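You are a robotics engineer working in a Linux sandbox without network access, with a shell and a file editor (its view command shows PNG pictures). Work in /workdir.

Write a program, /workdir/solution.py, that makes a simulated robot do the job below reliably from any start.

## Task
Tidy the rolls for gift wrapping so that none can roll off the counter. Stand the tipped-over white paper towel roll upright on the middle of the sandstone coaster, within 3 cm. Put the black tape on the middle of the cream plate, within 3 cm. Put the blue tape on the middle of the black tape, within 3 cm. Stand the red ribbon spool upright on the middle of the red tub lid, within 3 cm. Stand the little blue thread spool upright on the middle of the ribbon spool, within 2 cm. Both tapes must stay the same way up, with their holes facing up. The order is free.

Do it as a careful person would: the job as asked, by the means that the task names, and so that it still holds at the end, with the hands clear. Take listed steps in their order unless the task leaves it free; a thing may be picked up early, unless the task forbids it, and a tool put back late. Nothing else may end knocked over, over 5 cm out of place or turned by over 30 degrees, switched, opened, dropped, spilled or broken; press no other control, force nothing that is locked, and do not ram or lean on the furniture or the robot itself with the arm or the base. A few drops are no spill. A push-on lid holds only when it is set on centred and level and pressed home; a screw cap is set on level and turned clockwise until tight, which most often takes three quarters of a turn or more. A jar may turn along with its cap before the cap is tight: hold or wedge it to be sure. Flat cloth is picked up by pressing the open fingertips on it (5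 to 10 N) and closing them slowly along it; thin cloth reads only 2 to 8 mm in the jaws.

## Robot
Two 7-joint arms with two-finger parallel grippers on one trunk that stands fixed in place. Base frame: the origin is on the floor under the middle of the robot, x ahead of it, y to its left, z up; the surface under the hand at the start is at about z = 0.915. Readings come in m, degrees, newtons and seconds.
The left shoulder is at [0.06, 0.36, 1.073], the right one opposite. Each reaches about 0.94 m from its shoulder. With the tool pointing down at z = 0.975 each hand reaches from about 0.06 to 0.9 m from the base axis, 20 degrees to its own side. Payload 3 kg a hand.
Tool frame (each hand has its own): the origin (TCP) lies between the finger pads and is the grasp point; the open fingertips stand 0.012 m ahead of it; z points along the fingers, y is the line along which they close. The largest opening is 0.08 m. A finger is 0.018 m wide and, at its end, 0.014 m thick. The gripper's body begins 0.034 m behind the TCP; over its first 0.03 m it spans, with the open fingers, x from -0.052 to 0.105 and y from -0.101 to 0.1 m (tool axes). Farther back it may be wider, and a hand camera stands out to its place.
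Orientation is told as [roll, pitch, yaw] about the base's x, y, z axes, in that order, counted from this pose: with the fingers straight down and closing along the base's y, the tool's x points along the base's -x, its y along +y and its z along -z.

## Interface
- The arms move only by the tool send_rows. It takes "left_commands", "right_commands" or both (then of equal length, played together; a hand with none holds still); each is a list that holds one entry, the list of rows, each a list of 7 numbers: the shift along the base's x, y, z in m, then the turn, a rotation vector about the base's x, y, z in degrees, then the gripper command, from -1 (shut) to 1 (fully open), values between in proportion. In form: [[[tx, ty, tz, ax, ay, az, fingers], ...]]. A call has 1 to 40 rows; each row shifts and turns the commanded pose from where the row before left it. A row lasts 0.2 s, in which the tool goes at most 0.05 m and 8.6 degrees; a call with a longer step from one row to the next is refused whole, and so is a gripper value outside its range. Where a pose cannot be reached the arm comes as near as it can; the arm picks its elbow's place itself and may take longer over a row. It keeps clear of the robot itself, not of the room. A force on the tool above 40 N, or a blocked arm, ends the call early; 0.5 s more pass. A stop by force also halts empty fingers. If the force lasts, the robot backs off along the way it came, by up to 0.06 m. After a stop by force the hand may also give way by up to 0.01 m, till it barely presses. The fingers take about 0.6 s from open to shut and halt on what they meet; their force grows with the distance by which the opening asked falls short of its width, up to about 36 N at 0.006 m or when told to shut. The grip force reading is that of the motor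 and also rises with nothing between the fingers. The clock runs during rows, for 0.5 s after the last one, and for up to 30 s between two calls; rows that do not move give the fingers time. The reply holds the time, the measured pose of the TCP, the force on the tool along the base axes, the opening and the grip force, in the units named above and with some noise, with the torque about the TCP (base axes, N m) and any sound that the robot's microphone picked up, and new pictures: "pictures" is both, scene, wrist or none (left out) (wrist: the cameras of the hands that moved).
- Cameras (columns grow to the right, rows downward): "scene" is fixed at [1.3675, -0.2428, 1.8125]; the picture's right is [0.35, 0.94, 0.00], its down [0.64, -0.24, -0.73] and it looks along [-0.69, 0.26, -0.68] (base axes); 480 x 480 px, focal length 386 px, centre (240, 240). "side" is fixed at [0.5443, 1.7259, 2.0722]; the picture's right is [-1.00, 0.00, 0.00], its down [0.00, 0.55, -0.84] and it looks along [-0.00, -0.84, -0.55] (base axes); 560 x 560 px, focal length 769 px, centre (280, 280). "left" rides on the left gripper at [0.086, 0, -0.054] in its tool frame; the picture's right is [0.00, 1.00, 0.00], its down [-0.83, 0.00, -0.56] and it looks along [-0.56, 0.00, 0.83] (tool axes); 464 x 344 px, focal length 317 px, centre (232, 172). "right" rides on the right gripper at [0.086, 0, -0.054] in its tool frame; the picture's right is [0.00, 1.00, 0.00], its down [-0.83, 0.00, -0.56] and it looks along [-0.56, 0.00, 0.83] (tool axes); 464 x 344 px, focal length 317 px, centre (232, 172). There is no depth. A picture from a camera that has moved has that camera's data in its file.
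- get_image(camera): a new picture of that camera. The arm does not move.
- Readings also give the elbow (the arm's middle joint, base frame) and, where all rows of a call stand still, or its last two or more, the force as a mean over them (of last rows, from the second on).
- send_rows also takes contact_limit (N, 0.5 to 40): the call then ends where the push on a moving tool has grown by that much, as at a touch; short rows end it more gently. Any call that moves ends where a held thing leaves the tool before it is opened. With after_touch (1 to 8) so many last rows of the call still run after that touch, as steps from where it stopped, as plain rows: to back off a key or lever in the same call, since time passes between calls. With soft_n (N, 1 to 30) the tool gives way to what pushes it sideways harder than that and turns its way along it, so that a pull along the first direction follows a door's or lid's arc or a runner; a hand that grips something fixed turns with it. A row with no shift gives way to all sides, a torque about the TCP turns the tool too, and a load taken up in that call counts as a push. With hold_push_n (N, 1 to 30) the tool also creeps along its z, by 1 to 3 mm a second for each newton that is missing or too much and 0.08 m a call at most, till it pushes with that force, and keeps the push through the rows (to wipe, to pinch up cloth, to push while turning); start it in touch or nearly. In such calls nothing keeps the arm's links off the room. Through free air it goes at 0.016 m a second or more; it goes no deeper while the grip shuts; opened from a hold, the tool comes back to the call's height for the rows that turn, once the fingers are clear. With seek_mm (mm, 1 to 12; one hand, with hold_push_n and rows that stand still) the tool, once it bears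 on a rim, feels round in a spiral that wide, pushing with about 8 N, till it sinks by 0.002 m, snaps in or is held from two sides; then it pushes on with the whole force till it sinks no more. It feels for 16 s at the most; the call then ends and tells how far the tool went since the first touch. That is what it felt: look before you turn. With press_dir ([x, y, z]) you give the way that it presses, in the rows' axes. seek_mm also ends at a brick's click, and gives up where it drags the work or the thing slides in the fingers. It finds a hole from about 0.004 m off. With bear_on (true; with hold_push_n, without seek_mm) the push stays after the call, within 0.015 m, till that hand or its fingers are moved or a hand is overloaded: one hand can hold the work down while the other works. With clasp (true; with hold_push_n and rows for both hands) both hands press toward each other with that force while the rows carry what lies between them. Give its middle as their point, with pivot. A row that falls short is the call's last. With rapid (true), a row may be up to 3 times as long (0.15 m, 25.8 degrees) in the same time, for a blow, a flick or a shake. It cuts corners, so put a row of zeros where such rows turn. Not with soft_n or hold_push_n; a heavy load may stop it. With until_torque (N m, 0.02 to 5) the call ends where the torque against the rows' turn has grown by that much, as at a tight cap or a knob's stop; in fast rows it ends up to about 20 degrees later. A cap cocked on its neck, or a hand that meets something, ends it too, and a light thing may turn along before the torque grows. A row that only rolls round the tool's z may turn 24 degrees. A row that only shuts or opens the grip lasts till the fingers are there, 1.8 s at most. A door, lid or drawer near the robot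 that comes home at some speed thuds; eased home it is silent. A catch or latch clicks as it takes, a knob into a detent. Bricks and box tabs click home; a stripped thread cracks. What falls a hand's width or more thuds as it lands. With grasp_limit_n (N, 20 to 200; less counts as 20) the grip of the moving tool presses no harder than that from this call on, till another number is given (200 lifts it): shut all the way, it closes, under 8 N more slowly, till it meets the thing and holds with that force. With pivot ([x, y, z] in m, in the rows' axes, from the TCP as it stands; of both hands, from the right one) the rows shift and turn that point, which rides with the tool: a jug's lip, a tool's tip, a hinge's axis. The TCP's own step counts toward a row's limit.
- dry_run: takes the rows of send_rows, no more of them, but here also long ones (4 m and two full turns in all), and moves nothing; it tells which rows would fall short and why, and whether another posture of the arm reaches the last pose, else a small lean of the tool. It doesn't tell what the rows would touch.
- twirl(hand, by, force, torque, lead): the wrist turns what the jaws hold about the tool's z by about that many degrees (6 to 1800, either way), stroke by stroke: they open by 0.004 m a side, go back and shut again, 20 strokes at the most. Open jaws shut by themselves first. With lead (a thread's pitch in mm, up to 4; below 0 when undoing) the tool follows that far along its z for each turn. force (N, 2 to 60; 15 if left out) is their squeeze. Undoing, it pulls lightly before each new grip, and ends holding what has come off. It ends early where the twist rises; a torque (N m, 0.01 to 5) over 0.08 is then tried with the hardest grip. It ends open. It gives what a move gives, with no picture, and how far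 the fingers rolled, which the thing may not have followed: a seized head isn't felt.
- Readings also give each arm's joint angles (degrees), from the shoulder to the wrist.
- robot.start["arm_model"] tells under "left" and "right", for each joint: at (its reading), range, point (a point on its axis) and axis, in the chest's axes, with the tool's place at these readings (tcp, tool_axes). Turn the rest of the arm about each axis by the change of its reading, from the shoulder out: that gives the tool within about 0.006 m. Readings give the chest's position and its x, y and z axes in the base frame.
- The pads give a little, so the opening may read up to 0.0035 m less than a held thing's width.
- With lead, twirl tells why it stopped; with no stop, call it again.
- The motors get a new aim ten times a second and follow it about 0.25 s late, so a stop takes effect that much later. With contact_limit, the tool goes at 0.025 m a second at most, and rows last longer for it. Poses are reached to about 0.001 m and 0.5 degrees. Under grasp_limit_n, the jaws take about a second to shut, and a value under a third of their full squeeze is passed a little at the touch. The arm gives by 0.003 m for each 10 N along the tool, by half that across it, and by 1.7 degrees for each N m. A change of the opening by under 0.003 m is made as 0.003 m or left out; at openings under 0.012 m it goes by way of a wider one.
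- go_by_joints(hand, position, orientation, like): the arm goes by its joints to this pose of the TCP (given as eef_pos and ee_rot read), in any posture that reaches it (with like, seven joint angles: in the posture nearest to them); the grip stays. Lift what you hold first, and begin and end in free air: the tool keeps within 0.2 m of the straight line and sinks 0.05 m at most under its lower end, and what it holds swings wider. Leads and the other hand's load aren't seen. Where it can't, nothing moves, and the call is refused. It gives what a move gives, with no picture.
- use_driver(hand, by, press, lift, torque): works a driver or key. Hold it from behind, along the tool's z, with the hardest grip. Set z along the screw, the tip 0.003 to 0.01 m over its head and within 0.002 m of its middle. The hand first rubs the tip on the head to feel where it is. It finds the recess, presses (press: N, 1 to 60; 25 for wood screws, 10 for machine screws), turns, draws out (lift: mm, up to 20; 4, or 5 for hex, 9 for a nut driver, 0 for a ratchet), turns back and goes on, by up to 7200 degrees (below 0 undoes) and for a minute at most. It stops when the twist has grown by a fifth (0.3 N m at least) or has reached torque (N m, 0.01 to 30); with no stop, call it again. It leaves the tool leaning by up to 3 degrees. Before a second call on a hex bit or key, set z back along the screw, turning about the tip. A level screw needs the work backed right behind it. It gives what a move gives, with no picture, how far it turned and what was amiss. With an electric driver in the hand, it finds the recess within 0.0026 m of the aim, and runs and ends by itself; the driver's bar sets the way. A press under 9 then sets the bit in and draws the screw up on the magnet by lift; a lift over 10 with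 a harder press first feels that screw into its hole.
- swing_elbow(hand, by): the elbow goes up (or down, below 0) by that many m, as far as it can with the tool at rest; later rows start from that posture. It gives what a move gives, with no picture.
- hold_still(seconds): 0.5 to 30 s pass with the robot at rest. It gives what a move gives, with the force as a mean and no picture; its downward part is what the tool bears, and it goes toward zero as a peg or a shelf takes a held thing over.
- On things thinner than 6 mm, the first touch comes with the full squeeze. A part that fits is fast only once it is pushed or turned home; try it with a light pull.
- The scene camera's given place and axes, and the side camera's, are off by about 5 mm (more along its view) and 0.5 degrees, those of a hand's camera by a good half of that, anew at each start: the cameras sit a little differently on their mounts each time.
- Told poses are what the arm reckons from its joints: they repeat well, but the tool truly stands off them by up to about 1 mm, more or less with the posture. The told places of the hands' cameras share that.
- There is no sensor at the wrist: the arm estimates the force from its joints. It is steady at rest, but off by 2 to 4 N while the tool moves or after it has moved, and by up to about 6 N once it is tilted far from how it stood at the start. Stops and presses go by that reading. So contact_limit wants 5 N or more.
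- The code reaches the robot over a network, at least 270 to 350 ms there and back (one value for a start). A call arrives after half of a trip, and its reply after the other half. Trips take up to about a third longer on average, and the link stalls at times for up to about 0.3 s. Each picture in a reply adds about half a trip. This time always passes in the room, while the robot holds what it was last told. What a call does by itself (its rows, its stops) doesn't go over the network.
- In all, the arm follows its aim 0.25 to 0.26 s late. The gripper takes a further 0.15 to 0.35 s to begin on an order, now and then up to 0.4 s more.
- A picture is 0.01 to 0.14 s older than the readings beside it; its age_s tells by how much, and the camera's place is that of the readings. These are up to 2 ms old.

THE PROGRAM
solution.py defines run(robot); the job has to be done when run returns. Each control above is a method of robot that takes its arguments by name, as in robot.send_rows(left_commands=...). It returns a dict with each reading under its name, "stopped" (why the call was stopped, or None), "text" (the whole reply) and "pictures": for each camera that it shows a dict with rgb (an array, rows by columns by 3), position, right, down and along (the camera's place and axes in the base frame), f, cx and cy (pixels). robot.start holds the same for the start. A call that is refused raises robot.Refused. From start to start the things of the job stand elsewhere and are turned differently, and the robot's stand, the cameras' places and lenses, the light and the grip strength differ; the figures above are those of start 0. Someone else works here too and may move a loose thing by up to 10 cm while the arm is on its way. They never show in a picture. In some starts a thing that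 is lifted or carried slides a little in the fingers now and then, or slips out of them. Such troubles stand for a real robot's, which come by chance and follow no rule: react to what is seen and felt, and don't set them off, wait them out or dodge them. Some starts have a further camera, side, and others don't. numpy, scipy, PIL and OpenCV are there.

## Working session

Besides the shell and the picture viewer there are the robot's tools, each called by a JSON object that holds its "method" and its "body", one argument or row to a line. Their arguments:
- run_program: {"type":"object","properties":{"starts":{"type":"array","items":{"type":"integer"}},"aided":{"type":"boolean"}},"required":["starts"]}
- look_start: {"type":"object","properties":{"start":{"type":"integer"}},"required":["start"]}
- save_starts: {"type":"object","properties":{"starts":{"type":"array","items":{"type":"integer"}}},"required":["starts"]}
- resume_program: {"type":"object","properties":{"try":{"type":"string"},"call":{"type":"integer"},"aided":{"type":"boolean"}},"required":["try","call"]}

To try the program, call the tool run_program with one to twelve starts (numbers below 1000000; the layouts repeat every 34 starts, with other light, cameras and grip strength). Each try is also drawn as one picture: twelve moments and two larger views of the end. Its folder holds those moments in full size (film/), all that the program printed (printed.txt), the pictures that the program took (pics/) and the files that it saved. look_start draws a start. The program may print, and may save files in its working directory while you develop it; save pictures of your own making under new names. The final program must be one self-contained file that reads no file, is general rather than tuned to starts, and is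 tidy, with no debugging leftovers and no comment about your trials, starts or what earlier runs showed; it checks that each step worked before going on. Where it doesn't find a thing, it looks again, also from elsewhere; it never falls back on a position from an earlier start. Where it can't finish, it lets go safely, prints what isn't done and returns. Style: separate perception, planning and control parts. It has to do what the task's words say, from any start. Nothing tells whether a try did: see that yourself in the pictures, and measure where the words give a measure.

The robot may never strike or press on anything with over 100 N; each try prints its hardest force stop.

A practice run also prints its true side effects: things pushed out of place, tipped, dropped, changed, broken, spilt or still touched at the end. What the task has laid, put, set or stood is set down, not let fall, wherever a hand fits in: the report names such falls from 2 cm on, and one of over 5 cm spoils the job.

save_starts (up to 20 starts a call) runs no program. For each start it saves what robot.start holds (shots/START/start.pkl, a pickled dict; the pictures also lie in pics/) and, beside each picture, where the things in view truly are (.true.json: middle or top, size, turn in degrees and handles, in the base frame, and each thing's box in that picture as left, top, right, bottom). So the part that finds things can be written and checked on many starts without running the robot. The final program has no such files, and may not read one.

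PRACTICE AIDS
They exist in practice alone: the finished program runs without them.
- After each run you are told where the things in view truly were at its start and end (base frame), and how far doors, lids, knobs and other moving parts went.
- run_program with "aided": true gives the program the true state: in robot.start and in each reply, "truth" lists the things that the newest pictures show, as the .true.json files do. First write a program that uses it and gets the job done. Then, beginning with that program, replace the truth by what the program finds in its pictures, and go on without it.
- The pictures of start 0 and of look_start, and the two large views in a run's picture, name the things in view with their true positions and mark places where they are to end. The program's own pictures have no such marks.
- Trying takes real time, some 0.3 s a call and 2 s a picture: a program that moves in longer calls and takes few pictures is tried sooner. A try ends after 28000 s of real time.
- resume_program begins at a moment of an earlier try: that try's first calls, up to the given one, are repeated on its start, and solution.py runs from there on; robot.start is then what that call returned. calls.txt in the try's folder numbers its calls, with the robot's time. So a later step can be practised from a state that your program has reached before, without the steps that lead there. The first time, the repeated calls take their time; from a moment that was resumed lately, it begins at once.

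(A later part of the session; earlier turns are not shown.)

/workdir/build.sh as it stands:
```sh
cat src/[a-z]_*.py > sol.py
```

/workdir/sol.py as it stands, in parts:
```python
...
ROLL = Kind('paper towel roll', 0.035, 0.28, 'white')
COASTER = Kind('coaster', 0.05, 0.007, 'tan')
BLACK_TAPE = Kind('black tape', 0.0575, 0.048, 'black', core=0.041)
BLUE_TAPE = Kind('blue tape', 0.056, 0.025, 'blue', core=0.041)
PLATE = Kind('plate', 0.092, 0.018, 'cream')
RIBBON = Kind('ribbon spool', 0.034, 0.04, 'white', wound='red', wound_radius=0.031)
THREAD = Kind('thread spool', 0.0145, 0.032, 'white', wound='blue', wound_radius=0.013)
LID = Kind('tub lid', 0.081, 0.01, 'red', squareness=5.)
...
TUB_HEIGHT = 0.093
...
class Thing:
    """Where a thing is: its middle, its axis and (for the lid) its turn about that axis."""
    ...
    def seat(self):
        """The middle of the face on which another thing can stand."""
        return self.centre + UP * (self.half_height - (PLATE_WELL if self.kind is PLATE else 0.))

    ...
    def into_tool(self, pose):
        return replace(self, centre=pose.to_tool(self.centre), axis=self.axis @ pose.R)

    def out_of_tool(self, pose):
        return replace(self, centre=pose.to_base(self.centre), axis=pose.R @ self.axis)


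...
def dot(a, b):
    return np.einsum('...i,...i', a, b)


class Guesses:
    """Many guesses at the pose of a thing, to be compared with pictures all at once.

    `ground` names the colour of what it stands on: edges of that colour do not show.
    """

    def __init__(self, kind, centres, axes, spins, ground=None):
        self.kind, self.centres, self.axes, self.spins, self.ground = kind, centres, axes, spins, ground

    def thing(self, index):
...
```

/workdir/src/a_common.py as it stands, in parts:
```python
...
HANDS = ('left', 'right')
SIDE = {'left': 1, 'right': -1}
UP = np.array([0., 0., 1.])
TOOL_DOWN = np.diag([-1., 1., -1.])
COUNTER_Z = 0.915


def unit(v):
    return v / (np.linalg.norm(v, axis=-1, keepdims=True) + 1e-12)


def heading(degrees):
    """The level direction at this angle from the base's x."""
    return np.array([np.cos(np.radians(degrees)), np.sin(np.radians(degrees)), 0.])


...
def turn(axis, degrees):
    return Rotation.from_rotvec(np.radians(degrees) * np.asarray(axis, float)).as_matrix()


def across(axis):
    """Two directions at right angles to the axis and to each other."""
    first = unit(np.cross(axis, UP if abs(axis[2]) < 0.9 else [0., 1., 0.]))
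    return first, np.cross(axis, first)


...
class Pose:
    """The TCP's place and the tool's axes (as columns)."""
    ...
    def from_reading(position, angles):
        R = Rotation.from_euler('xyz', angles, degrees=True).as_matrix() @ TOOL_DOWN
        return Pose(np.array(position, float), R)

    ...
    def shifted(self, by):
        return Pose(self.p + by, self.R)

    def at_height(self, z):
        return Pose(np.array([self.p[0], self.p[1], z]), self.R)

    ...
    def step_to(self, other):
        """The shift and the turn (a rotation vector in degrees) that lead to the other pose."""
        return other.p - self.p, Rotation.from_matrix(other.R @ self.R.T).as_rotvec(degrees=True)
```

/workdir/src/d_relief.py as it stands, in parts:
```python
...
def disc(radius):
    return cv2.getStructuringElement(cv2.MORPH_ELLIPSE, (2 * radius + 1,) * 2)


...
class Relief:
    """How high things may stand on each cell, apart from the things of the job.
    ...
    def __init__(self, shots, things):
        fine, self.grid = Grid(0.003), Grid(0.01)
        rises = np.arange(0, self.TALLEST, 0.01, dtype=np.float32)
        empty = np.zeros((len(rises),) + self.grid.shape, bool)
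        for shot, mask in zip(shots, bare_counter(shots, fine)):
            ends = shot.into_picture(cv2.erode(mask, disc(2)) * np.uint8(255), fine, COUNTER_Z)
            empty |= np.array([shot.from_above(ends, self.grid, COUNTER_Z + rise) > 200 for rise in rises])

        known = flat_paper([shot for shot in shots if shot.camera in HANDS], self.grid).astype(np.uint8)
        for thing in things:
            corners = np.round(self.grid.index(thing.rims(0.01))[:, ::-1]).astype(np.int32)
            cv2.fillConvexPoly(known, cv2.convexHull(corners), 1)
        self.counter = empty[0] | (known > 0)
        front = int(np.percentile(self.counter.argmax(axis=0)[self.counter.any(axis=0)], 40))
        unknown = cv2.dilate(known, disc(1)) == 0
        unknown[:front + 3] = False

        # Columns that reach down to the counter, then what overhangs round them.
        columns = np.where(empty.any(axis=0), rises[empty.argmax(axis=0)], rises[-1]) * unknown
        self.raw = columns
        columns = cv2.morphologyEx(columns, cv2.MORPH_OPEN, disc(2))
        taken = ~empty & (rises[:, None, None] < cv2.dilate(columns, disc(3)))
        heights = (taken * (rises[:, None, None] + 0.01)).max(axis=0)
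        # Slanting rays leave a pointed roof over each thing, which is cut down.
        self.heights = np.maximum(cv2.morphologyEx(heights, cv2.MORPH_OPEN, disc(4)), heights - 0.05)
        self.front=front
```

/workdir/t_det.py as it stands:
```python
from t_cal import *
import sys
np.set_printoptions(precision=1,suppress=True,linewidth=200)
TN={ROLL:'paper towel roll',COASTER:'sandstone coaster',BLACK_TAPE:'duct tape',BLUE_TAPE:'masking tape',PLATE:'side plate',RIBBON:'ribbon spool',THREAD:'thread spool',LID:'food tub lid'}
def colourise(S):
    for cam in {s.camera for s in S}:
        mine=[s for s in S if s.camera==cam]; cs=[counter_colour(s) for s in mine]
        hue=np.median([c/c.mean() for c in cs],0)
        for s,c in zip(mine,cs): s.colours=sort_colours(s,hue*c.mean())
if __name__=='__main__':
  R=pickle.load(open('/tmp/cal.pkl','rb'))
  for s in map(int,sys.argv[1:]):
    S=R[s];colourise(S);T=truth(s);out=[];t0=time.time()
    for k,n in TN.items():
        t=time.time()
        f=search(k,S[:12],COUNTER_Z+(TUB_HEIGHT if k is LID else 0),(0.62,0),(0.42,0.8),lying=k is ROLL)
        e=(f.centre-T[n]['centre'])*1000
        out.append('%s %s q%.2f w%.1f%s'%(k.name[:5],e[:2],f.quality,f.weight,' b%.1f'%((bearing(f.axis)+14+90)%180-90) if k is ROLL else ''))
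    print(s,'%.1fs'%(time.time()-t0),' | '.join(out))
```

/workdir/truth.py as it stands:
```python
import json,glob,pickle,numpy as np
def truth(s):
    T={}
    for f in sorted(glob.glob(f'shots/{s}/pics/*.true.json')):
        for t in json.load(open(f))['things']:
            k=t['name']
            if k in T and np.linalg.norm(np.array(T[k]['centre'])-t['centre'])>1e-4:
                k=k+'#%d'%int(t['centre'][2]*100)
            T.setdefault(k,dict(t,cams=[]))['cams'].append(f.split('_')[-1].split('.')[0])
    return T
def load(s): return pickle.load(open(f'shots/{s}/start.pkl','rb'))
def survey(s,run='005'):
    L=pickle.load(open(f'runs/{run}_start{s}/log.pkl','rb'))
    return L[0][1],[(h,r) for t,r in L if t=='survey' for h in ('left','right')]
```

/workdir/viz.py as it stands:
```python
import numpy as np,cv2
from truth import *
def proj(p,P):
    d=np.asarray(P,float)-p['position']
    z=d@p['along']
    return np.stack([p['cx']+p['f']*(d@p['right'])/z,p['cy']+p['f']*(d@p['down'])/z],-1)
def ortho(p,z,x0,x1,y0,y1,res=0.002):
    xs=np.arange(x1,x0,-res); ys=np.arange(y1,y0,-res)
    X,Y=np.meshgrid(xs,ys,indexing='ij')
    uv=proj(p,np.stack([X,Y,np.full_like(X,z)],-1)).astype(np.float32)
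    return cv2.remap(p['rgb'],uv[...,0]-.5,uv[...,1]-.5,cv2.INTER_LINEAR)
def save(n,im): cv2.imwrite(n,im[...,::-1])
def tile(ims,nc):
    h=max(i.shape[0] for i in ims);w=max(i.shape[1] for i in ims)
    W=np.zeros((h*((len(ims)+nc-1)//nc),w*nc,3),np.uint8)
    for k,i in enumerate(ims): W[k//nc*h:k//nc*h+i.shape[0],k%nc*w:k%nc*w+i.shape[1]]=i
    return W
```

View /tmp/a.png

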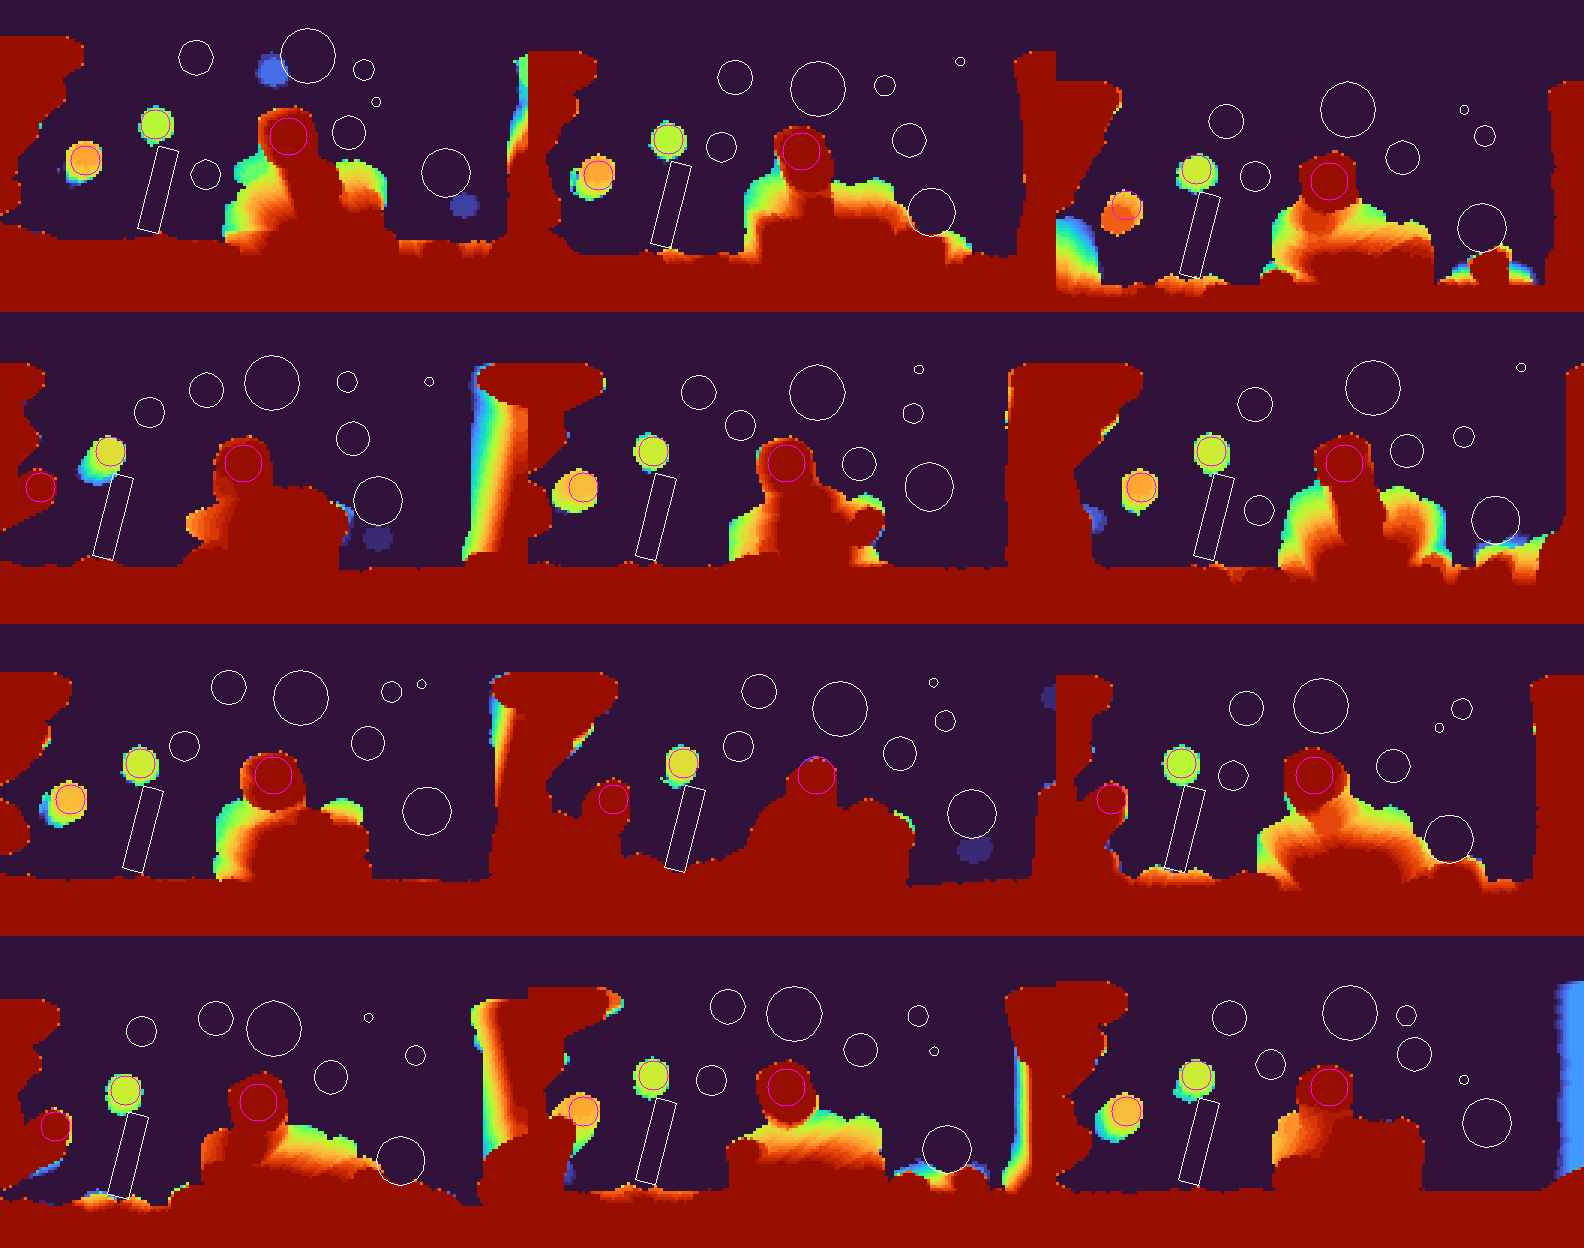

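```bash
cd /workdir && cat > t_v.py <<'E'
from viz import *
ims=[]
for s in range(0,40):
    p=load(s)['pictures']['scene']; ims.append(cv2.resize(p['rgb'],(230,230),interpolation=cv2.INTER_AREA))
    cv2.putText(ims[-1],str(s),(3,225),0,0.6,(255,255,0),2)
    if s in (7,): print(s,p['position'])
save('/tmp/a.png',tile(ims,8))
print(np.percentile([load(s)['pictures']['scene']['position'] for s in range(40)],[0,50,100],axis=0))
E
python t_v.py
```

```text
7 [1.3518 0.7015 2.1831]
[[-0.0523  -0.9196   1.6319 ]
 [ 1.22795  0.50115  1.92595]
 [ 1.636    1.3975   2.2877 ]]
```

View /tmp/a.png

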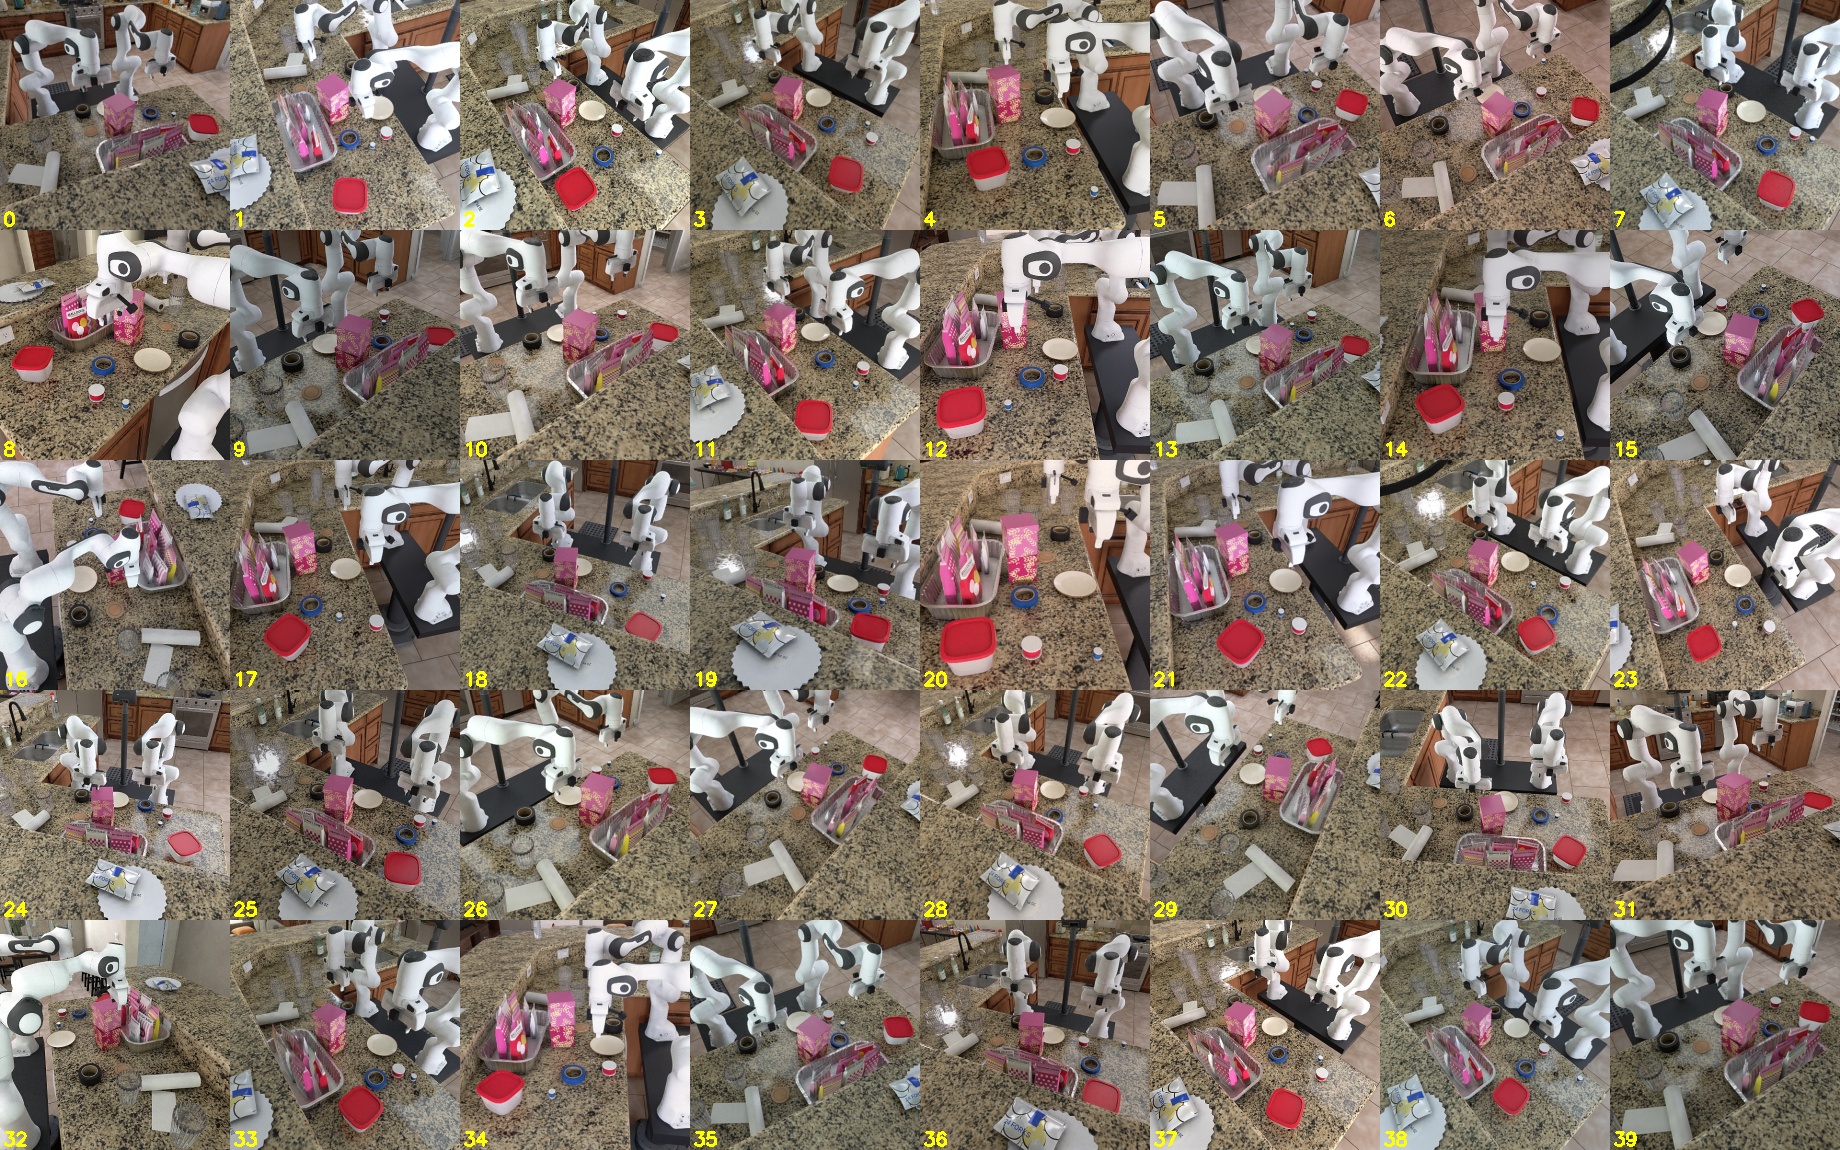

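```bash
cd /workdir && python - <<'E'
from truth import *
np.set_printoptions(precision=3,suppress=True,linewidth=200)
st=load(0); print([k for k in st]); print(st['chest position'],st['chest axes'])
for h in('left','right'):
    m=st['arm_model'][h]; print(h,{k:np.array(v).tolist() for k,v in m.items()})
    P=np.array(m['point']); print(np.linalg.norm(np.diff(P,axis=0),axis=1))
print(st['text'][:1500])
E
```

```text
['stopped', 'text', 'time_s', 'left_eef_pos', 'left_ee_rot', 'left_force', 'left_ft_torque', 'left_grip_width', 'left_grasp_force', 'left_joint angles', 'left_elbow', 'right_eef_pos', 'right_ee_rot', 'right_force', 'right_ft_torque', 'right_grip_width', 'right_grasp_force', 'right_joint angles', 'right_elbow', 'chest position', 'chest axes', 'pictures', 'arm_model']
[0.0001, -0.0001, 1.073] [[1.0, -0.0002, 0.0], [0.0002, 1.0, 0.0], [0.0, 0.0, 1.0]]
left {'at': [-2.0, -27.5, -3.87, 130.79, -1.81, 76.68, -5.07], 'range': [[-164.0, 164.0], [-99.0, 99.0], [-164.0, 164.0], [6.0, 174.0], [-164.0, 164.0], [-33.0, 179.0], [-209.0, 119.0]], 'point': [[0.06, 0.36, 0.0], [0.06, 0.36, 0.0], [-0.0858, 0.3549, 0.2803], [-0.0131, 0.363, 0.3183], [0.3779, 0.3999, 0.3099], [0.3779, 0.3999, 0.3099], [0.4655, 0.4076, 0.2029]], 'axis': [[0.0, 0.0, -1.0], [-0.0349, 0.9994, 0.0], [0.4615, 0.0161, -0.887], [-0.0946, 0.995, -0.0311], [-0.9693, -0.0849, 0.2307], [-0.0874, 0.9962, -0.0004], [0.0002, 0.0004, 1.0]], 'slides': [False, False, False, False, False, False, False], 'tcp': [0.4655, 0.4075, 0.1029], 'tool_axes': [[-1.0, 0.0009, 0.0002], [0.0009, 1.0, -0.0004], [-0.0002, -0.0004, -1.0]]}
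[0.    0.316 0.082 0.393 0.    0.138]
right {'at': [26.17, 4.66, 5.33, 86.04, -0.46, 89.36, 31.51], 'range': [[-164.0, 164.0], [-99.0, 99.0], [-164.0, 164.0], [6.0, 174.0], [-164.0, 164.0], [-33.0, 179.0], [-209.0, 119.0]], 'point': [[0.06, -0.36, 0.0], [0.06, -0.36, 0.0], [0.0831, -0.3487, 0.315], [0.1532, -0.3057, 0.3083], [0.4818, -0.1052, 0.3862], [0.4818, -0.1052, 0.3862], [0.5568, -0.0593, 0.2791]], 'axis': [[0.0, 0.0, 1.0], [-0.441, 0.8975, 0.0], [0.073, 0.0359, 0.9967], [-0.5222, 0.8528, 0.0076], [0.8527, 0.5223, -0.012], [-0.5223, 0.8528, -0.0004], [-0.0005, -0.0008, -1.0]], 'slides': [False, False, False, False, False, False, False], 'tcp': [0.5567, -0.0594, 0.1791], 'tool_axes': [[-1.0, 0.0004, 0.0005], [0.0004, 1.0, -0.0008], [-0.0005, -0.0008, -1.0]]}
[0.    0.316 0.083 0.393 0.    0.139]
time_s: 0.0
left_eef_pos: [0.4655, 0.4076, 1.1758]
left_ee_rot: [0.0, 0.0, -0.1]
left_force: [0.0, 0.0, 0.0]
left_ft_torque: [0.0, 0.0, 0.0]
left_grip_width: 0.08
left_grasp_force: 0.0
left_joint angles: [-2.0, -27.5, -3.9, 130.8, -1.8, 76.7, -5.1]
left_elbow: [-0.013, 0.3631, 1.391]
right_eef_pos: [0.5567, -0.0596, 1.2521]
right_ee_rot: [0.0, 0.0, 0.0]
right_force: [0.0, 0.0, 0.0]
right_ft_torque: [0.0, 0.0, 0.0]
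right_grip_width: 0.08
right_grasp_force: 0.1
right_joint angles: [26.2, 4.7, 5.3, 86.0, -0.5, 89.4, 31.5]
right_elbow: [0.1528, -0.3061, 1.381]
chest position: [0.0001, -0.0001, 1.073]
chest axes: [[1.0, -0.0002, 0.0], [0.0002, 1.0, 0.0], [0.0, 0.0, 1.0]]
```

```bash
cd /workdir && python - <<'E'
s=open('src/d_relief.py').read()
s=s.replace("        self.raw = columns\n","").replace("        self.front=front\n","").replace("cv2.dilate(columns, disc(3))","cv2.dilate(columns, disc(2))")
open('src/d_relief.py','w').write(s)
E
cat > src/e_arm.py <<'E'


# ======================================================================================
# Planning: the arm and the room round it
# ======================================================================================

FULL_OPENING = 0.08
CAMERA_PLACE = np.array([0.086, 0., -0.054])
CAMERA_LEAN = 34.

# Balls (x, y, z, radius) in the tool frame that cover the palm, the camera and the last links.
HAND_BALLS = np.array(
    [[0, y, z, 0.031] for y in (-0.075, -0.038, 0, 0.038, 0.075) for z in (-0.064, -0.088)]
    + [[0, y, -0.048, 0.018] for y in (-0.09, 0.09)]
    + [[0, y, -0.135, 0.03] for y in (-0.07, 0.07)]
    + [[0, 0, z, 0.048] for z in (-0.135, -0.175, -0.215, -0.26)]
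    + [[0.094, 0, -0.065, 0.025], [0.055, 0, -0.085, 0.022], [-0.038, 0, -0.062, 0.022]])


def finger_balls(opening):
    return np.array([[0, side * (opening / 2 + out), z, radius] for side in (-1, 1)
                     for out, z, radius in ((0.007, 0.002, 0.011), (0.013, -0.022, 0.014))])


class Arm:
    """One arm's kinematics, for many postures at once. Joint angles are in radians."""

    def __init__(self, model, chest, chest_axes):
        self.at, self.limits = np.radians(model['at']), np.radians(model['range'])
        self.points = np.array(model['point']) @ chest_axes + chest
        self.axes = unit(np.array(model['axis']) @ chest_axes)
        self.tcp = np.array(model['tcp']) @ chest_axes + chest
        self.tool = Rotation.from_matrix((np.array(model['tool_axes']) @ chest_axes).T).as_matrix()
        self.skews = np.array([np.cross(np.eye(3), axis) for axis in self.axes])

    def forward(self, q):
        """The TCP's places, the tool's axes, and a point on and the direction of each joint."""
        angles = (q - self.at)[..., None, None]
        turns = np.eye(3) + np.sin(angles) * self.skews + (1 - np.cos(angles)) * (self.skews @ self.skews)
        R, shift = np.broadcast_to(np.eye(3), turns[:, 0].shape), 0
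        points, axes = np.empty((2, len(q), 7, 3))
        for j in range(7):
            points[:, j], axes[:, j] = R @ self.points[j] + shift, R @ self.axes[j]
            R = R @ turns[:, j]
            shift = points[:, j] - R @ self.points[j]
        return R @ self.tcp + shift, R @ self.tool, points, axes

    def follow(self, q, places, turns):
        """The postures along paths of the tool, by least joint motion, and how far each misses."""
        postures, misses = [], []
        for place, axes_wanted in zip(places.swapaxes(0, 1), turns.swapaxes(0, 1)):
            for attempt in range(3):
                p, R, points, axes = self.forward(q)
                error = np.c_[place - p, 0.15 * np.cross(R, axes_wanted, axis=1).sum(axis=2)]
                if attempt < 2:
                    J = np.concatenate([np.cross(axes, p[:, None] - points), 0.3 * axes], axis=2)
                    pull = np.linalg.solve(J.swapaxes(1, 2) @ J + 1e-4 * np.eye(6), error[..., None])
                    q = q + np.clip((J @ pull)[..., 0], -0.6, 0.6)
            postures.append(q)
            misses.append(np.linalg.norm(error, axis=1))
        return np.stack(postures, axis=1), np.stack(misses, axis=1)

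    def strain(self, q):
        """The cost of postures near a joint's limit or near full stretch."""
        room = np.degrees(np.minimum(q - self.limits[:, 0], self.limits[:, 1] - q))
        room[..., 3] = np.minimum(room[..., 3], np.degrees(q[..., 3]) - 28)
        return 6 * np.sum(np.maximum(0, 1 - room / 14) ** 2, axis=-1) + BARRED * (room.min(axis=-1) < 2)

    def balls(self, q, opening):
        """The centres (postures by balls by 3) and radii of balls that cover the arm and the hand."""
        p, R, points, axes = self.forward(q)
        tool = np.r_[finger_balls(opening), HAND_BALLS]
        shoulder, upper, elbow, wrist = (points[:, j] for j in (1, 2, 3, 4))
        arm = [((shoulder + upper) / 2, 0.07), (upper, 0.075), (elbow, 0.085)]
        arm += [(elbow + part * (wrist - elbow), 0.066) for part in (0.2, 0.4, 0.6, 0.8)]
        arm += [(wrist + side * 0.06 * axes[:, 5], 0.054) for side in (-1, 0, 1)]
        centres = np.concatenate([p[:, None] + tool[:, :3] @ R.swapaxes(1, 2),
                                  np.stack([centre for centre, _ in arm], axis=1)], axis=1)
        return centres, np.r_[tool[:, 3], [radius for _, radius in arm]]


def distance_from(thing, points):
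    """How far the points are from the thing; below zero inside it. The lid includes its tub."""
    centre, radius, half = thing.centre, thing.kind.radius, thing.kind.height / 2
    if thing.kind is LID:
        centre, radius, half = centre - UP * TUB_HEIGHT / 2, 1.2 * radius, half + TUB_HEIGHT / 2
    offsets = points - centre
    along = offsets @ thing.axis
    out = np.sqrt(np.maximum(dot(offsets, offsets) - along ** 2, 0)) - radius
    along = np.abs(along) - half
    return np.hypot(np.maximum(out, 0), np.maximum(along, 0)) + np.minimum(np.maximum(out, along), 0)


class Clutter:
    """Distances from what the relief holds."""

    def __init__(self, relief):
        self.relief, cell = relief, relief.grid.cell
        taken = np.arange(0.5, 42)[None, None] * cell < relief.heights[..., None]
        self.field = (ndimage.distance_transform_edt(~taken).astype(np.float32)
                      - ndimage.distance_transform_edt(taken).astype(np.float32) + (taken - np.float32(0.5))) * cell

    def distance(self, points):
        grid = self.relief.grid
        index = np.concatenate([grid.index(points), (points[..., 2:] - COUNTER_Z) / grid.cell - 0.5], -1)
        return ndimage.map_coordinates(self.field, np.moveaxis(index, -1, 0), order=1, mode='nearest')

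    def height(self, points):
        index = np.moveaxis(self.relief.grid.index(points), -1, 0)
        return ndimage.map_coordinates(self.relief.heights, index, order=0, mode='nearest')


def closeness(gaps, wanted, weight, least):
    """The cost of coming nearer than wanted; nearer than `least` is barred."""
    gaps = gaps.min(axis=-1)
    return weight * np.maximum(0, 1 - gaps / wanted) ** 2 + BARRED * (gaps < least)
E
cat > src/f_plan.py <<'E'


# ======================================================================================
# Planning: grasps, set-downs, routes and viewpoints
# ======================================================================================

@dataclass(frozen=True, eq=False)
class Grasp:
    """A pose in which the jaws can shut on a thing, with the opening that they come with."""
    pose: Pose
    opening: float
    cost: float
    look_from: float = 0.10
    pause_at: float = 0.045

    def back(self, by):
        return backed(self.pose, by)


def backed(pose, by):
    return pose.shifted(-by * pose.R[:, 2])


def tool_axes(closing, down, tilt):
    """Axes that close along one direction and point along another, tilted to raise the camera."""
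    return np.c_[np.cross(closing, down), closing, down] @ turn([0, 1, 0], tilt)


def grasps_of(thing):
    """A tape is pinched by its wall; the spools and the roll are taken across their bodies."""
    kind = thing.kind
    axis = thing.axis * (1 if thing.axis[2] >= 0 else -1)
    if thing.lean < 55:
        a, b = across(axis)
        rays = [np.cos(angle) * a + np.sin(angle) * b for angle in np.radians(range(0, 360, 20))]
        if kind.core:
            grip = thing.centre + axis * 0.005
            return [Grasp(Pose(grip + ray * (kind.radius - 0.0095), tool_axes(side * ray, -axis, tilt)),
                          0.058, abs(tilt) / 12)
                    for ray in rays for side in (-1, 1) for tilt in (-15, 0, 20)]
        grip = thing.centre + axis * (kind.height / 2 - (0.022 if kind is ROLL else 0.013))
        return [Grasp(Pose(grip, tool_axes(ray, -axis, tilt)), min(FULL_OPENING, 2 * kind.radius + 0.03),
                      abs(tilt) / 25) for ray in rays for tilt in (-20, -10, 0, 12, 24, 34)]
    if kind.core:
        return []
    closing = unit(np.cross(axis, UP))
    down = np.cross(axis, closing)
    if kind is ROLL:
        return [Grasp(Pose(thing.centre + along * axis - 0.006 * down, tool_axes(side * closing, down, tilt)),
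                      FULL_OPENING, abs(tilt) / 12 + (along / 0.04) ** 2, 0.17, 0.06)
                for side in (-1, 1) for tilt in (-6, 0, 6, 12) for along in np.arange(-0.08, 0.09, 0.02)]
    return [Grasp(Pose(thing.centre - 0.004 * down, tool_axes(side * closing, down, tilt)),
                  min(FULL_OPENING, 2 * kind.radius + 0.03), 0., 0.10, 0.03 + kind.radius)
            for side in (-1, 1) for tilt in (-20, 0, 20, 35, 45)]


def stood_on(pose, load, seat, yaw=0., flip=False):
    """The pose, near to the given one but for a yaw, in which the load stands upright on the seat."""
    axis = pose.R @ load.axis
    axis = axis * (1 if (axis[2] >= 0) != flip else -1)
    lever = np.cross(axis, UP)
    R = turn(UP, yaw) @ turn(unit(lever), np.degrees(np.arctan2(np.linalg.norm(lever), axis[2]))) @ pose.R
    return Pose(seat + UP * load.kind.height / 2 - R @ load.centre, R)


def set_downs(pose, load, seat):
    flips = (False, True) if load.out_of_tool(pose).lean > 55 else (False,)
    upright = [stood_on(pose, load, seat, flip=flip) for flip in flips]
    middle = seat + UP * load.kind.height / 2
    return [Pose(middle + spin @ (option.p - middle), spin @ option.R)
            for option in upright if option.R[2, 2] < 0.25 for spin in YAWS]


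def surface(load):
    """Points on a held thing, in the tool frame."""
    rims = load.rims(count=8)
    parts = np.linspace(0, 1, 2 + int(load.kind.height / 0.06))
    return np.concatenate([rims[:8] + part * (rims[8:] - rims[:8]) for part in parts])


def along_paths(paths, steps):
    """Places and tool axes along paths (equally long lists of poses), so many for each leg."""
    P = np.array([[pose.p for pose in path] for path in paths])
    R = np.array([[pose.R for pose in path] for path in paths])
    places, turns = [], []
    for leg, count in enumerate(steps):
        swing = Rotation.from_matrix(R[:, leg + 1] @ R[:, leg].swapaxes(1, 2)).as_rotvec()
        for part in np.arange(1, count + 1) / count:
            places.append(P[:, leg] + part * (P[:, leg + 1] - P[:, leg]))
            turns.append(Rotation.from_rotvec(part * swing).as_matrix() @ R[:, leg])
    return np.stack(places, axis=1), np.stack(turns, axis=1)


@dataclass(frozen=True, eq=False)
class Plan:
    """How one hand takes a thing, where it lets go of it, and its posture there."""
    cost: float
    hand: str
    grasp: Grasp
    release: Pose
    posture: np.ndarray


YAWS = [turn(UP, yaw) for yaw in range(0, 360, 15)]
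LIFT = 0.03


class Planner:
    """Chooses among ways to move by playing them through on the arms' models."""

    def __init__(self, rig, clutter, things):
        self.rig, self.clutter, self.things = rig, clutter, things

    def crowding(self, hand, points, radii, ignore=()):
        """The cost of having these balls (any shape by balls by 3) near to anything."""
        cost = closeness(self.clutter.distance(points) - radii, 0.035, 6, -0.022)
        cost += closeness(points[..., 2] - COUNTER_Z - radii, 0.012, 1, -0.001)
        gaps = [(distance_from(thing, points) - radii).min(axis=-1)
                for kind, thing in self.things.items() if kind not in ignore]
        cost += closeness(np.stack(gaps, axis=-1), 0.025, 5, -0.002) if gaps else 0
        centres, sizes = self.rig.balls(other(hand))
        gaps = [(np.sqrt(dot(points - centre, points - centre)) - radii).min(axis=-1) - size
                for centre, size in zip(centres, sizes) if size > 0.04 or size == 0.025]
        return cost + closeness(np.stack(gaps, axis=-1), 0.12, 10, 0.035)

    def posture_cost(self, hand, q, opening, ignore=()):
        """The cost of the arm's being in these postures (any shape by 7)."""
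        arm, flat = self.rig.arms[hand], q.reshape(-1, 7)
        parts = [self.crowding(hand, *arm.balls(part, opening), ignore)
                 for part in np.array_split(flat, len(flat) // 1500 + 1)]
        return np.concatenate(parts).reshape(q.shape[:-1]) + arm.strain(q)

    def reach(self, hand, q, paths, steps, checked, opening, ignore=()):
        """The end postures of paths, and their cost by the last `checked` steps.

        The way there is left to `route`, which may also turn the wrist the other way round.
        """
        arm = self.rig.arms[hand]
        start = np.broadcast_to(q, (len(paths), 7))
        postures, misses = arm.follow(start, *along_paths(paths, steps))
        low, high = arm.limits[6]
        rolled = postures[:, -checked:].copy()
        rolled[..., 6] -= 2 * np.pi * np.round((rolled[:, -1:, 6] - (low + high) / 2) / (2 * np.pi))
        postures[..., 6] = (low + high) / 2
        cost = (0.5 * arm.strain(postures).max(axis=1) + BARRED * (misses[:, -checked:].max(axis=1) > 0.003)
                + 0.4 * np.linalg.norm(rolled[:, -1] - start, axis=1))
        hopeful = cost < max(BARRED / 2, cost.min() + 1)
        cost[hopeful] += self.posture_cost(hand, rolled[hopeful], opening, ignore).max(axis=1)
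        cost[~hopeful] += BARRED
        return rolled, cost

    def route(self, hand, goal, opening, load=None, start=None, q=None):
        """The cheapest way to a pose: (cost, waypoints, end posture). A load is carried low."""
        start = start or self.rig.pose(hand)
        q = self.rig.posture(hand) if q is None else q
        shift, swing = start.step_to(goal)
        angle = np.linalg.norm(swing)
        halves = [angle / 2] + [angle / 2 - 180] * int(angle > 50)
        aside = np.cross(UP, unit(shift * [1, 1, 0]))
        paths = []
        for rise, high, detour, half in itertools.product(
                (0., 0.04, 0.09, 0.15, 0.22, 0.3), (False, True), (0., -0.1, 0.1, -0.22, 0.22), halves):
            level = (max if high else min)(start.p[2], goal.p[2]) + rise
            ends = [pose.at_height(max(level, pose.p[2])) for pose in (start, goal)]
            middle = (start.p + goal.p) / 2 + detour * aside
            middle[2] = level if load or high else (ends[0].p[2] + ends[1].p[2]) / 2
            paths.append([start, ends[0], Pose(middle, turn(unit(swing), half) @ start.R), ends[1], goal])
        places, turns = along_paths(paths, (3, 9, 9, 3))
        postures, misses = self.rig.arms[hand].follow(np.tile(q, (len(paths), 1)), places, turns)
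        ignore = (load.kind,) if load else ()
        costs = self.posture_cost(hand, postures, opening, ignore) + BARRED * (misses > 0.006)
        lengths = np.linalg.norm(np.diff(places, axis=1, prepend=np.tile(start.p, (len(paths), 1, 1))), axis=2)
        total = 2 * lengths.sum(axis=1) + 0.3 * np.linalg.norm(np.diff(postures, axis=1), axis=2).sum(axis=1)
        if load:
            points = places[:, :, None] + surface(load) @ turns.swapaxes(2, 3)
            costs += self.crowding(hand, points, 0.003, ignore)
            fall = points[..., 2].min(axis=2) - COUNTER_Z + 0.3 * (self.clutter.height(points) > 0.03).any(axis=2)
            total += 40 * np.sum(fall * (lengths + 0.005), axis=1)
        # Where the hand is now cannot be helped: only what gets worse on the way counts.
        excuse = self.posture_cost(hand, q[None], opening, ignore)[0]
        costs[:, :4] = np.maximum(costs[:, :4] - excuse, 0)
        total += costs.max(axis=1) + costs.mean(axis=1)
        best = np.argmin(total)
        return total[best], paths[best][1:], postures[best, -1]

    def releases(self, hand, grips, seat, opening):
        """For (pose, posture, load) in `grips`, rows of (cost, index of the grip, release, posture)."""
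        options = [(index, release) for index, (pose, _, load) in enumerate(grips)
                   for release in set_downs(pose, load, seat)]
        if not options:
            return []
        paths = []
        for index, release in options:
            pose, _, load = grips[index]
            lifted = pose.shifted(UP * (0.15 if load.kind is ROLL else LIFT))
            paths.append([pose, lifted, release.shifted(UP * LIFT), release, backed(release, 0.08)])
        starts = np.array([grips[index][1] for index, _ in options])
        postures, costs = self.reach(hand, starts, paths, (1, 7, 1, 1), 3, opening, (grips[0][2].kind,))
        return [(cost, index, release, q[1]) for cost, (index, release), q in zip(costs, options, postures)]

    def best_release(self, hand, load, seat, opening):
        """Where to let go of what the hand holds: (cost, release, waypoints to just above it)."""
        options = self.releases(hand, [(self.rig.pose(hand), self.rig.posture(hand), load)], seat, opening)
        tried = [(2 * BARRED, None, None)]
        for cost, _, release, _ in sorted(options, key=lambda option: option[0])[:4]:
            way_cost, way, _ = self.route(hand, release.shifted(UP * LIFT), self.rig.opening(hand), load)
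            tried.append((cost + way_cost, release, way))
        return min(tried, key=lambda option: option[0])

    def transfer(self, thing, seat, hands=HANDS):
        """The best plan for taking a thing and standing it on the seat, or None."""
        options, grasps = [], grasps_of(thing)
        for hand in hands if grasps else ():
            start, opening = self.rig.pose(hand), grasps[0].opening
            paths = [[start, grasp.back(grasp.look_from), grasp.back(grasp.pause_at), grasp.pose]
                     for grasp in grasps]
            postures, costs = self.reach(hand, self.rig.posture(hand), paths, (10, 1, 1), 3, opening, (thing.kind,))
            costs += [grasp.cost for grasp in grasps]
            kept = [k for k in np.argsort(costs)[:60] if costs[k] < BARRED]
            grips = [(grasps[k].pose, postures[k, -1], thing.into_tool(grasps[k].pose)) for k in kept]
            for cost, index, release, posture in self.releases(hand, grips, seat, opening):
                k = kept[index]
                top_heavy = max(0., seat[2] + thing.kind.height / 2 - release.p[2]) / 0.01
                options.append(Plan(cost + costs[k] + top_heavy, hand, grasps[k], release, posture))
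        plans = []
        for plan in sorted(options, key=lambda plan: plan.cost)[:12]:
            if plan.cost < BARRED and sum(known.cost < BARRED for known in plans) < 3:
                plans.append(replace(plan, cost=plan.cost + self.ways_cost(plan, thing)))
        return min((plan for plan in plans if plan.cost < BARRED), key=lambda plan: plan.cost, default=None)

    def ways_cost(self, plan, thing):
        """The cost of a plan's two routes: to the thing, and with it to its place."""
        grasp, hand = plan.grasp, plan.hand
        above, lifted = grasp.back(grasp.look_from), grasp.pose.shifted(UP * LIFT)
        cost, _, q = self.route(hand, above, grasp.opening)
        postures, _ = self.rig.arms[hand].follow(q[None], *along_paths([[above, grasp.pose, lifted]], (3, 1)))
        return cost + self.route(hand, plan.release.shifted(UP * LIFT), 2 * thing.kind.radius * (not thing.kind.core),
                                 thing.into_tool(grasp.pose), lifted, postures[0, -1])[0]
E
python - <<'E'
s=open('/workdir/src/a_common.py').read()
s=s.replace("COUNTER_Z = 0.915\n","COUNTER_Z = 0.915\nBARRED = 1000.\n\n\ndef other(hand):\n    return HANDS[1 - HANDS.index(hand)]\n")
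open('/workdir/src/a_common.py','w').write(s)
E
sh build.sh
cat > t_plan.py <<'E'
from t_det import *
np.set_printoptions(precision=0,suppress=True,linewidth=200)
class Fake:
    def __init__(s,st):
        s.arms={h:Arm(st['arm_model'][h],np.array(st['chest position']),np.array(st['chest axes'])) for h in HANDS}
        s.q={h:np.radians(st[h+'_joint angles']) for h in HANDS}
        for h in HANDS: s.park(h)
    def park(s,h): s.go(h,[Pose.from_reading([0.42,0.5*SIDE[h],1.36],[0,10,0])])
    def go(s,h,way):
        q,m=s.arms[h].follow(s.q[h][None],*along_paths([[s.pose(h)]+way],[20]*len(way))); s.q[h]=q[0,-1]; return q[0],m[0]
    def pose(s,h): p,R,_,_=s.arms[h].forward(s.q[h][None]); return Pose(p[0],R[0])
    def posture(s,h): return s.q[h]
    def opening(s,h): return 0.06
    def balls(s,h): c,r=s.arms[h].balls(s.q[h][None],0.08); return c[0],r
def true_things(s):
    T=truth(s); th={k:Thing(k,np.array(T[n]['centre'])) for k,n in TN.items()}
    th[ROLL]=replace(th[ROLL],axis=heading(-14)); return th
ORDER=((BLACK_TAPE,PLATE),(BLUE_TAPE,BLACK_TAPE),(RIBBON,LID),(THREAD,RIBBON),(ROLL,COASTER))
if __name__=='__main__':
  R=pickle.load(open('/tmp/cal.pkl','rb'))
  for s in map(int,sys.argv[1:]):
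    S=R[s];colourise(S);th=true_things(s)
    cl=Clutter(Relief(S,th.values())); rig=Fake(load(s)); P=Planner(rig,cl,th)
    for k,b in ORDER:
        t=time.time(); seat=th[b].seat; p=P.transfer(th[k],seat)
        if p is None: print(s,k.name,'NONE',th[k].centre*100,seat*100)
        else:
            g=p.grasp; h=p.hand
            c1,way,_=P.route(h,g.back(g.look_from),g.opening); rig.go(h,way+[g.pose]); q1=np.degrees(rig.q[h]); ld=th[k].into_tool(g.pose); rig.go(h,[g.pose.shifted(UP*LIFT)])
            c2,rel,way=P.best_release(h,ld,seat,g.opening); rig.go(h,way+[rel]); q2=np.degrees(rig.q[h])
            print(s,k.name[:5],h[0],'%.0f %.0f %.0f %.1fs'%(p.cost,c1,c2,time.time()-t),g.pose.angles(),ld.centre*1000,q1,'->',rel.angles(),q2,[round(w.p[2]*100) for w in way])
            rig.go(h,[backed(rel,0.1)]); c,way,_=P.route(h,Pose.from_reading([0.42,0.5*SIDE[h],1.36],[0,10,0]),0.08); rig.go(h,way)
        th[k]=Thing(k,seat+UP*k.height/2)
E
python t_plan.py 1 2 3 4
```

```text
1 black l 11 2 7 2.2s [   0.    0. -110.] [ 0. 48.  5.] [ 41.  26.  31. 106. -17.  52. -30.] -> [  0.  -0. -35.] [ 27. -23.  25. 160.  14.  41.   4.] [101, 101, 101, 98]
1 blue  l 9 1 6 1.3s [  0.   0. -10.] [ -0. -46.   5.] [ 13.   8.  -7. 131.   1.  41.  -5.] -> [  0.  -0. -55.] [ 30. -25.   5. 158.   3.  47. -22.] [102, 102, 102, 102]
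1 ribbo l 9 1 7 1.6s [ -0.  12. -10.] [-1.  0.  7.] [ 14. -23.  -5. 162.  -2.  53.   1.] -> [ 0. 12. 95.] [ -7.  30. -20.  81.  22.  76.  64.] [106, 106, 107, 107]
1 threa l 11 1 9 1.2s [  0.   0. -10.] [0. 0. 3.] [  6. -10.  -5. 153.  -1.  37.  -8.] -> [ 0. -0. 20.] [ -7.  26. -15.  82.   7.  73.  -3.] [111, 111, 111, 111]
1 paper r 12 1 9 1.9s [ -0.  -6. -14.] [-19.  -0.   8.] [ 4. 28. -6. 98.  2. 48. 12.] -> [  0.  84. 166.] [  26.    9.   -8.  122. -133.   45.  -32.] [114, 114, 114, 111]
2 black l 9 2 6 1.7s [  0.   0. -90.] [ 0. 48.  5.] [ 38.  27.  28. 105. -16.  52. -17.] -> [  0.  -0. -45.] [ 23.  -2.  21. 141.   1.  41.  -2.] [98, 98, 98, 98]
2 blue  l 9 1 6 1.2s [  0.   0. -10.] [ -0. -46.   5.] [  4.  12. -10. 126.   3.  43. -18.] -> [  0.  -0. -40.] [ 24.  -5.   9. 138.   1.  47.  -8.] [102, 102, 102, 102]
2 ribbo l 11 1 7 2.1s [   0.  -20. -110.] [2. 0. 7.] [  42.  -19.  -38.  157.   11.   44. -113.] -> [  0. -20. -35.] [ 16.  46. -40.  67.  47.  66. -62.] [106, 106, 107, 107]
2 threa l 14 1 10 1.3s [ -0. -20. -50.] [1. 0. 3.] [ 26. -79. -82. 162. -64.  67. -46.] -> [  0. -20. -35.] [ 134.  -61. -107.   63.  -49.   71.  -24.] [105, 105, 111, 111]
2 paper r 15 1 12 2.0s [ -0.  -6. -14.] [-19.  -0.   8.] [  4.  38. -12.  82.   8.  55.   5.] -> [  0.  84. 151.] [  35.   -3.  -12.  139. -116.   61.  -39.] [114, 114, 114, 111]
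3 black r 8 1 6 1.4s [ 0.  0. 30.] [ -0. -48.   5.] [  8.  -4.  -0. 144.  -0.  40. -22.] -> [-0. -0. 90.] [ 29.  14.  19. 119.  -6.  47. -38.] [98, 98, 98, 98]
3 blue  l 8 1 6 1.3s [  0.   0. -10.] [ -0. -46.   5.] [  7.  20.  -1. 113.   1.  47.  -4.] -> [  0.  -0. -40.] [ 18.   4.  10. 127.  -1.  49. -11.] [102, 102, 102, 102]
3 ribbo l 10 1 7 1.5s [ 0. 34. 10.] [-4.  0.  6.] [ -4.  31. -14.  93.   2.  90.  -9.] -> [   0.   34. -125.] [  -8.   54.    3.   48.  -32.   58. -119.] [106, 106, 107, 107]
3 threa l 13 1 10 1.5s [ -0.  34. -10.] [-2.  0.  2.] [ -5.  13.  -3. 121. -10.  79. -14.] -> [   0.   34. -130.] [ -12.   52.   10.   49.  -36.   59. -124.] [105, 105, 111, 111]
3 paper r 20 2 11 2.8s [  0.  12. 166.] [57.  0. 18.] [  -3.   48.   -1.   66.   -2.   54. -168.] -> [ -0. -78.  31.] [ -19.    6.   27.  119.  131.   29. -143.] [108, 108, 115, 115]
4 black r 8 1 6 1.5s [ 0.  0. 30.] [-0. 48.  5.] [ 15. -18.   1. 159.   1.  39. -15.] -> [-0. -0. 45.] [ 27.  -2.  16. 140.   1.  41.  -2.] [98, 98, 98, 98]
4 blue  l 9 1 6 1.4s [  0.   0. -10.] [ -0. -46.   5.] [  8.   5.  -4. 135.   1.  40.  -6.] -> [  0.  -0. -40.] [ 27.  -7.  16. 140.   3.  47.   1.] [102, 102, 102, 102]
4 ribbo l 9 1 7 1.5s [ -0.  12. -50.] [-1.  0.  7.] [ 23. -21.  -2. 160.  -8.  52. -23.] -> [  0.  12. -65.] [ 11.  35. -12.  72.  -4.  79. -63.] [106, 106, 107, 107]
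4 threa l 12 1 10 1.3s [  0.   0. -50.] [0. 0. 3.] [ 13. -28. -47. 162. -31.  42. -56.] -> [  0.  -0. -35.] [ 24.  33. -32.  76.  18.  76. -44.] [105, 105, 111, 111]
4 paper r 15 1 12 1.8s [ -0.  -6. -14.] [1. 0. 6.] [ -2.  47. -16.  68.  13.  61.  -4.] -> [   0.   84. -134.] [-12. -21. -21. 161.  91.  72.  39.] [109, 109, 109, 109]
```

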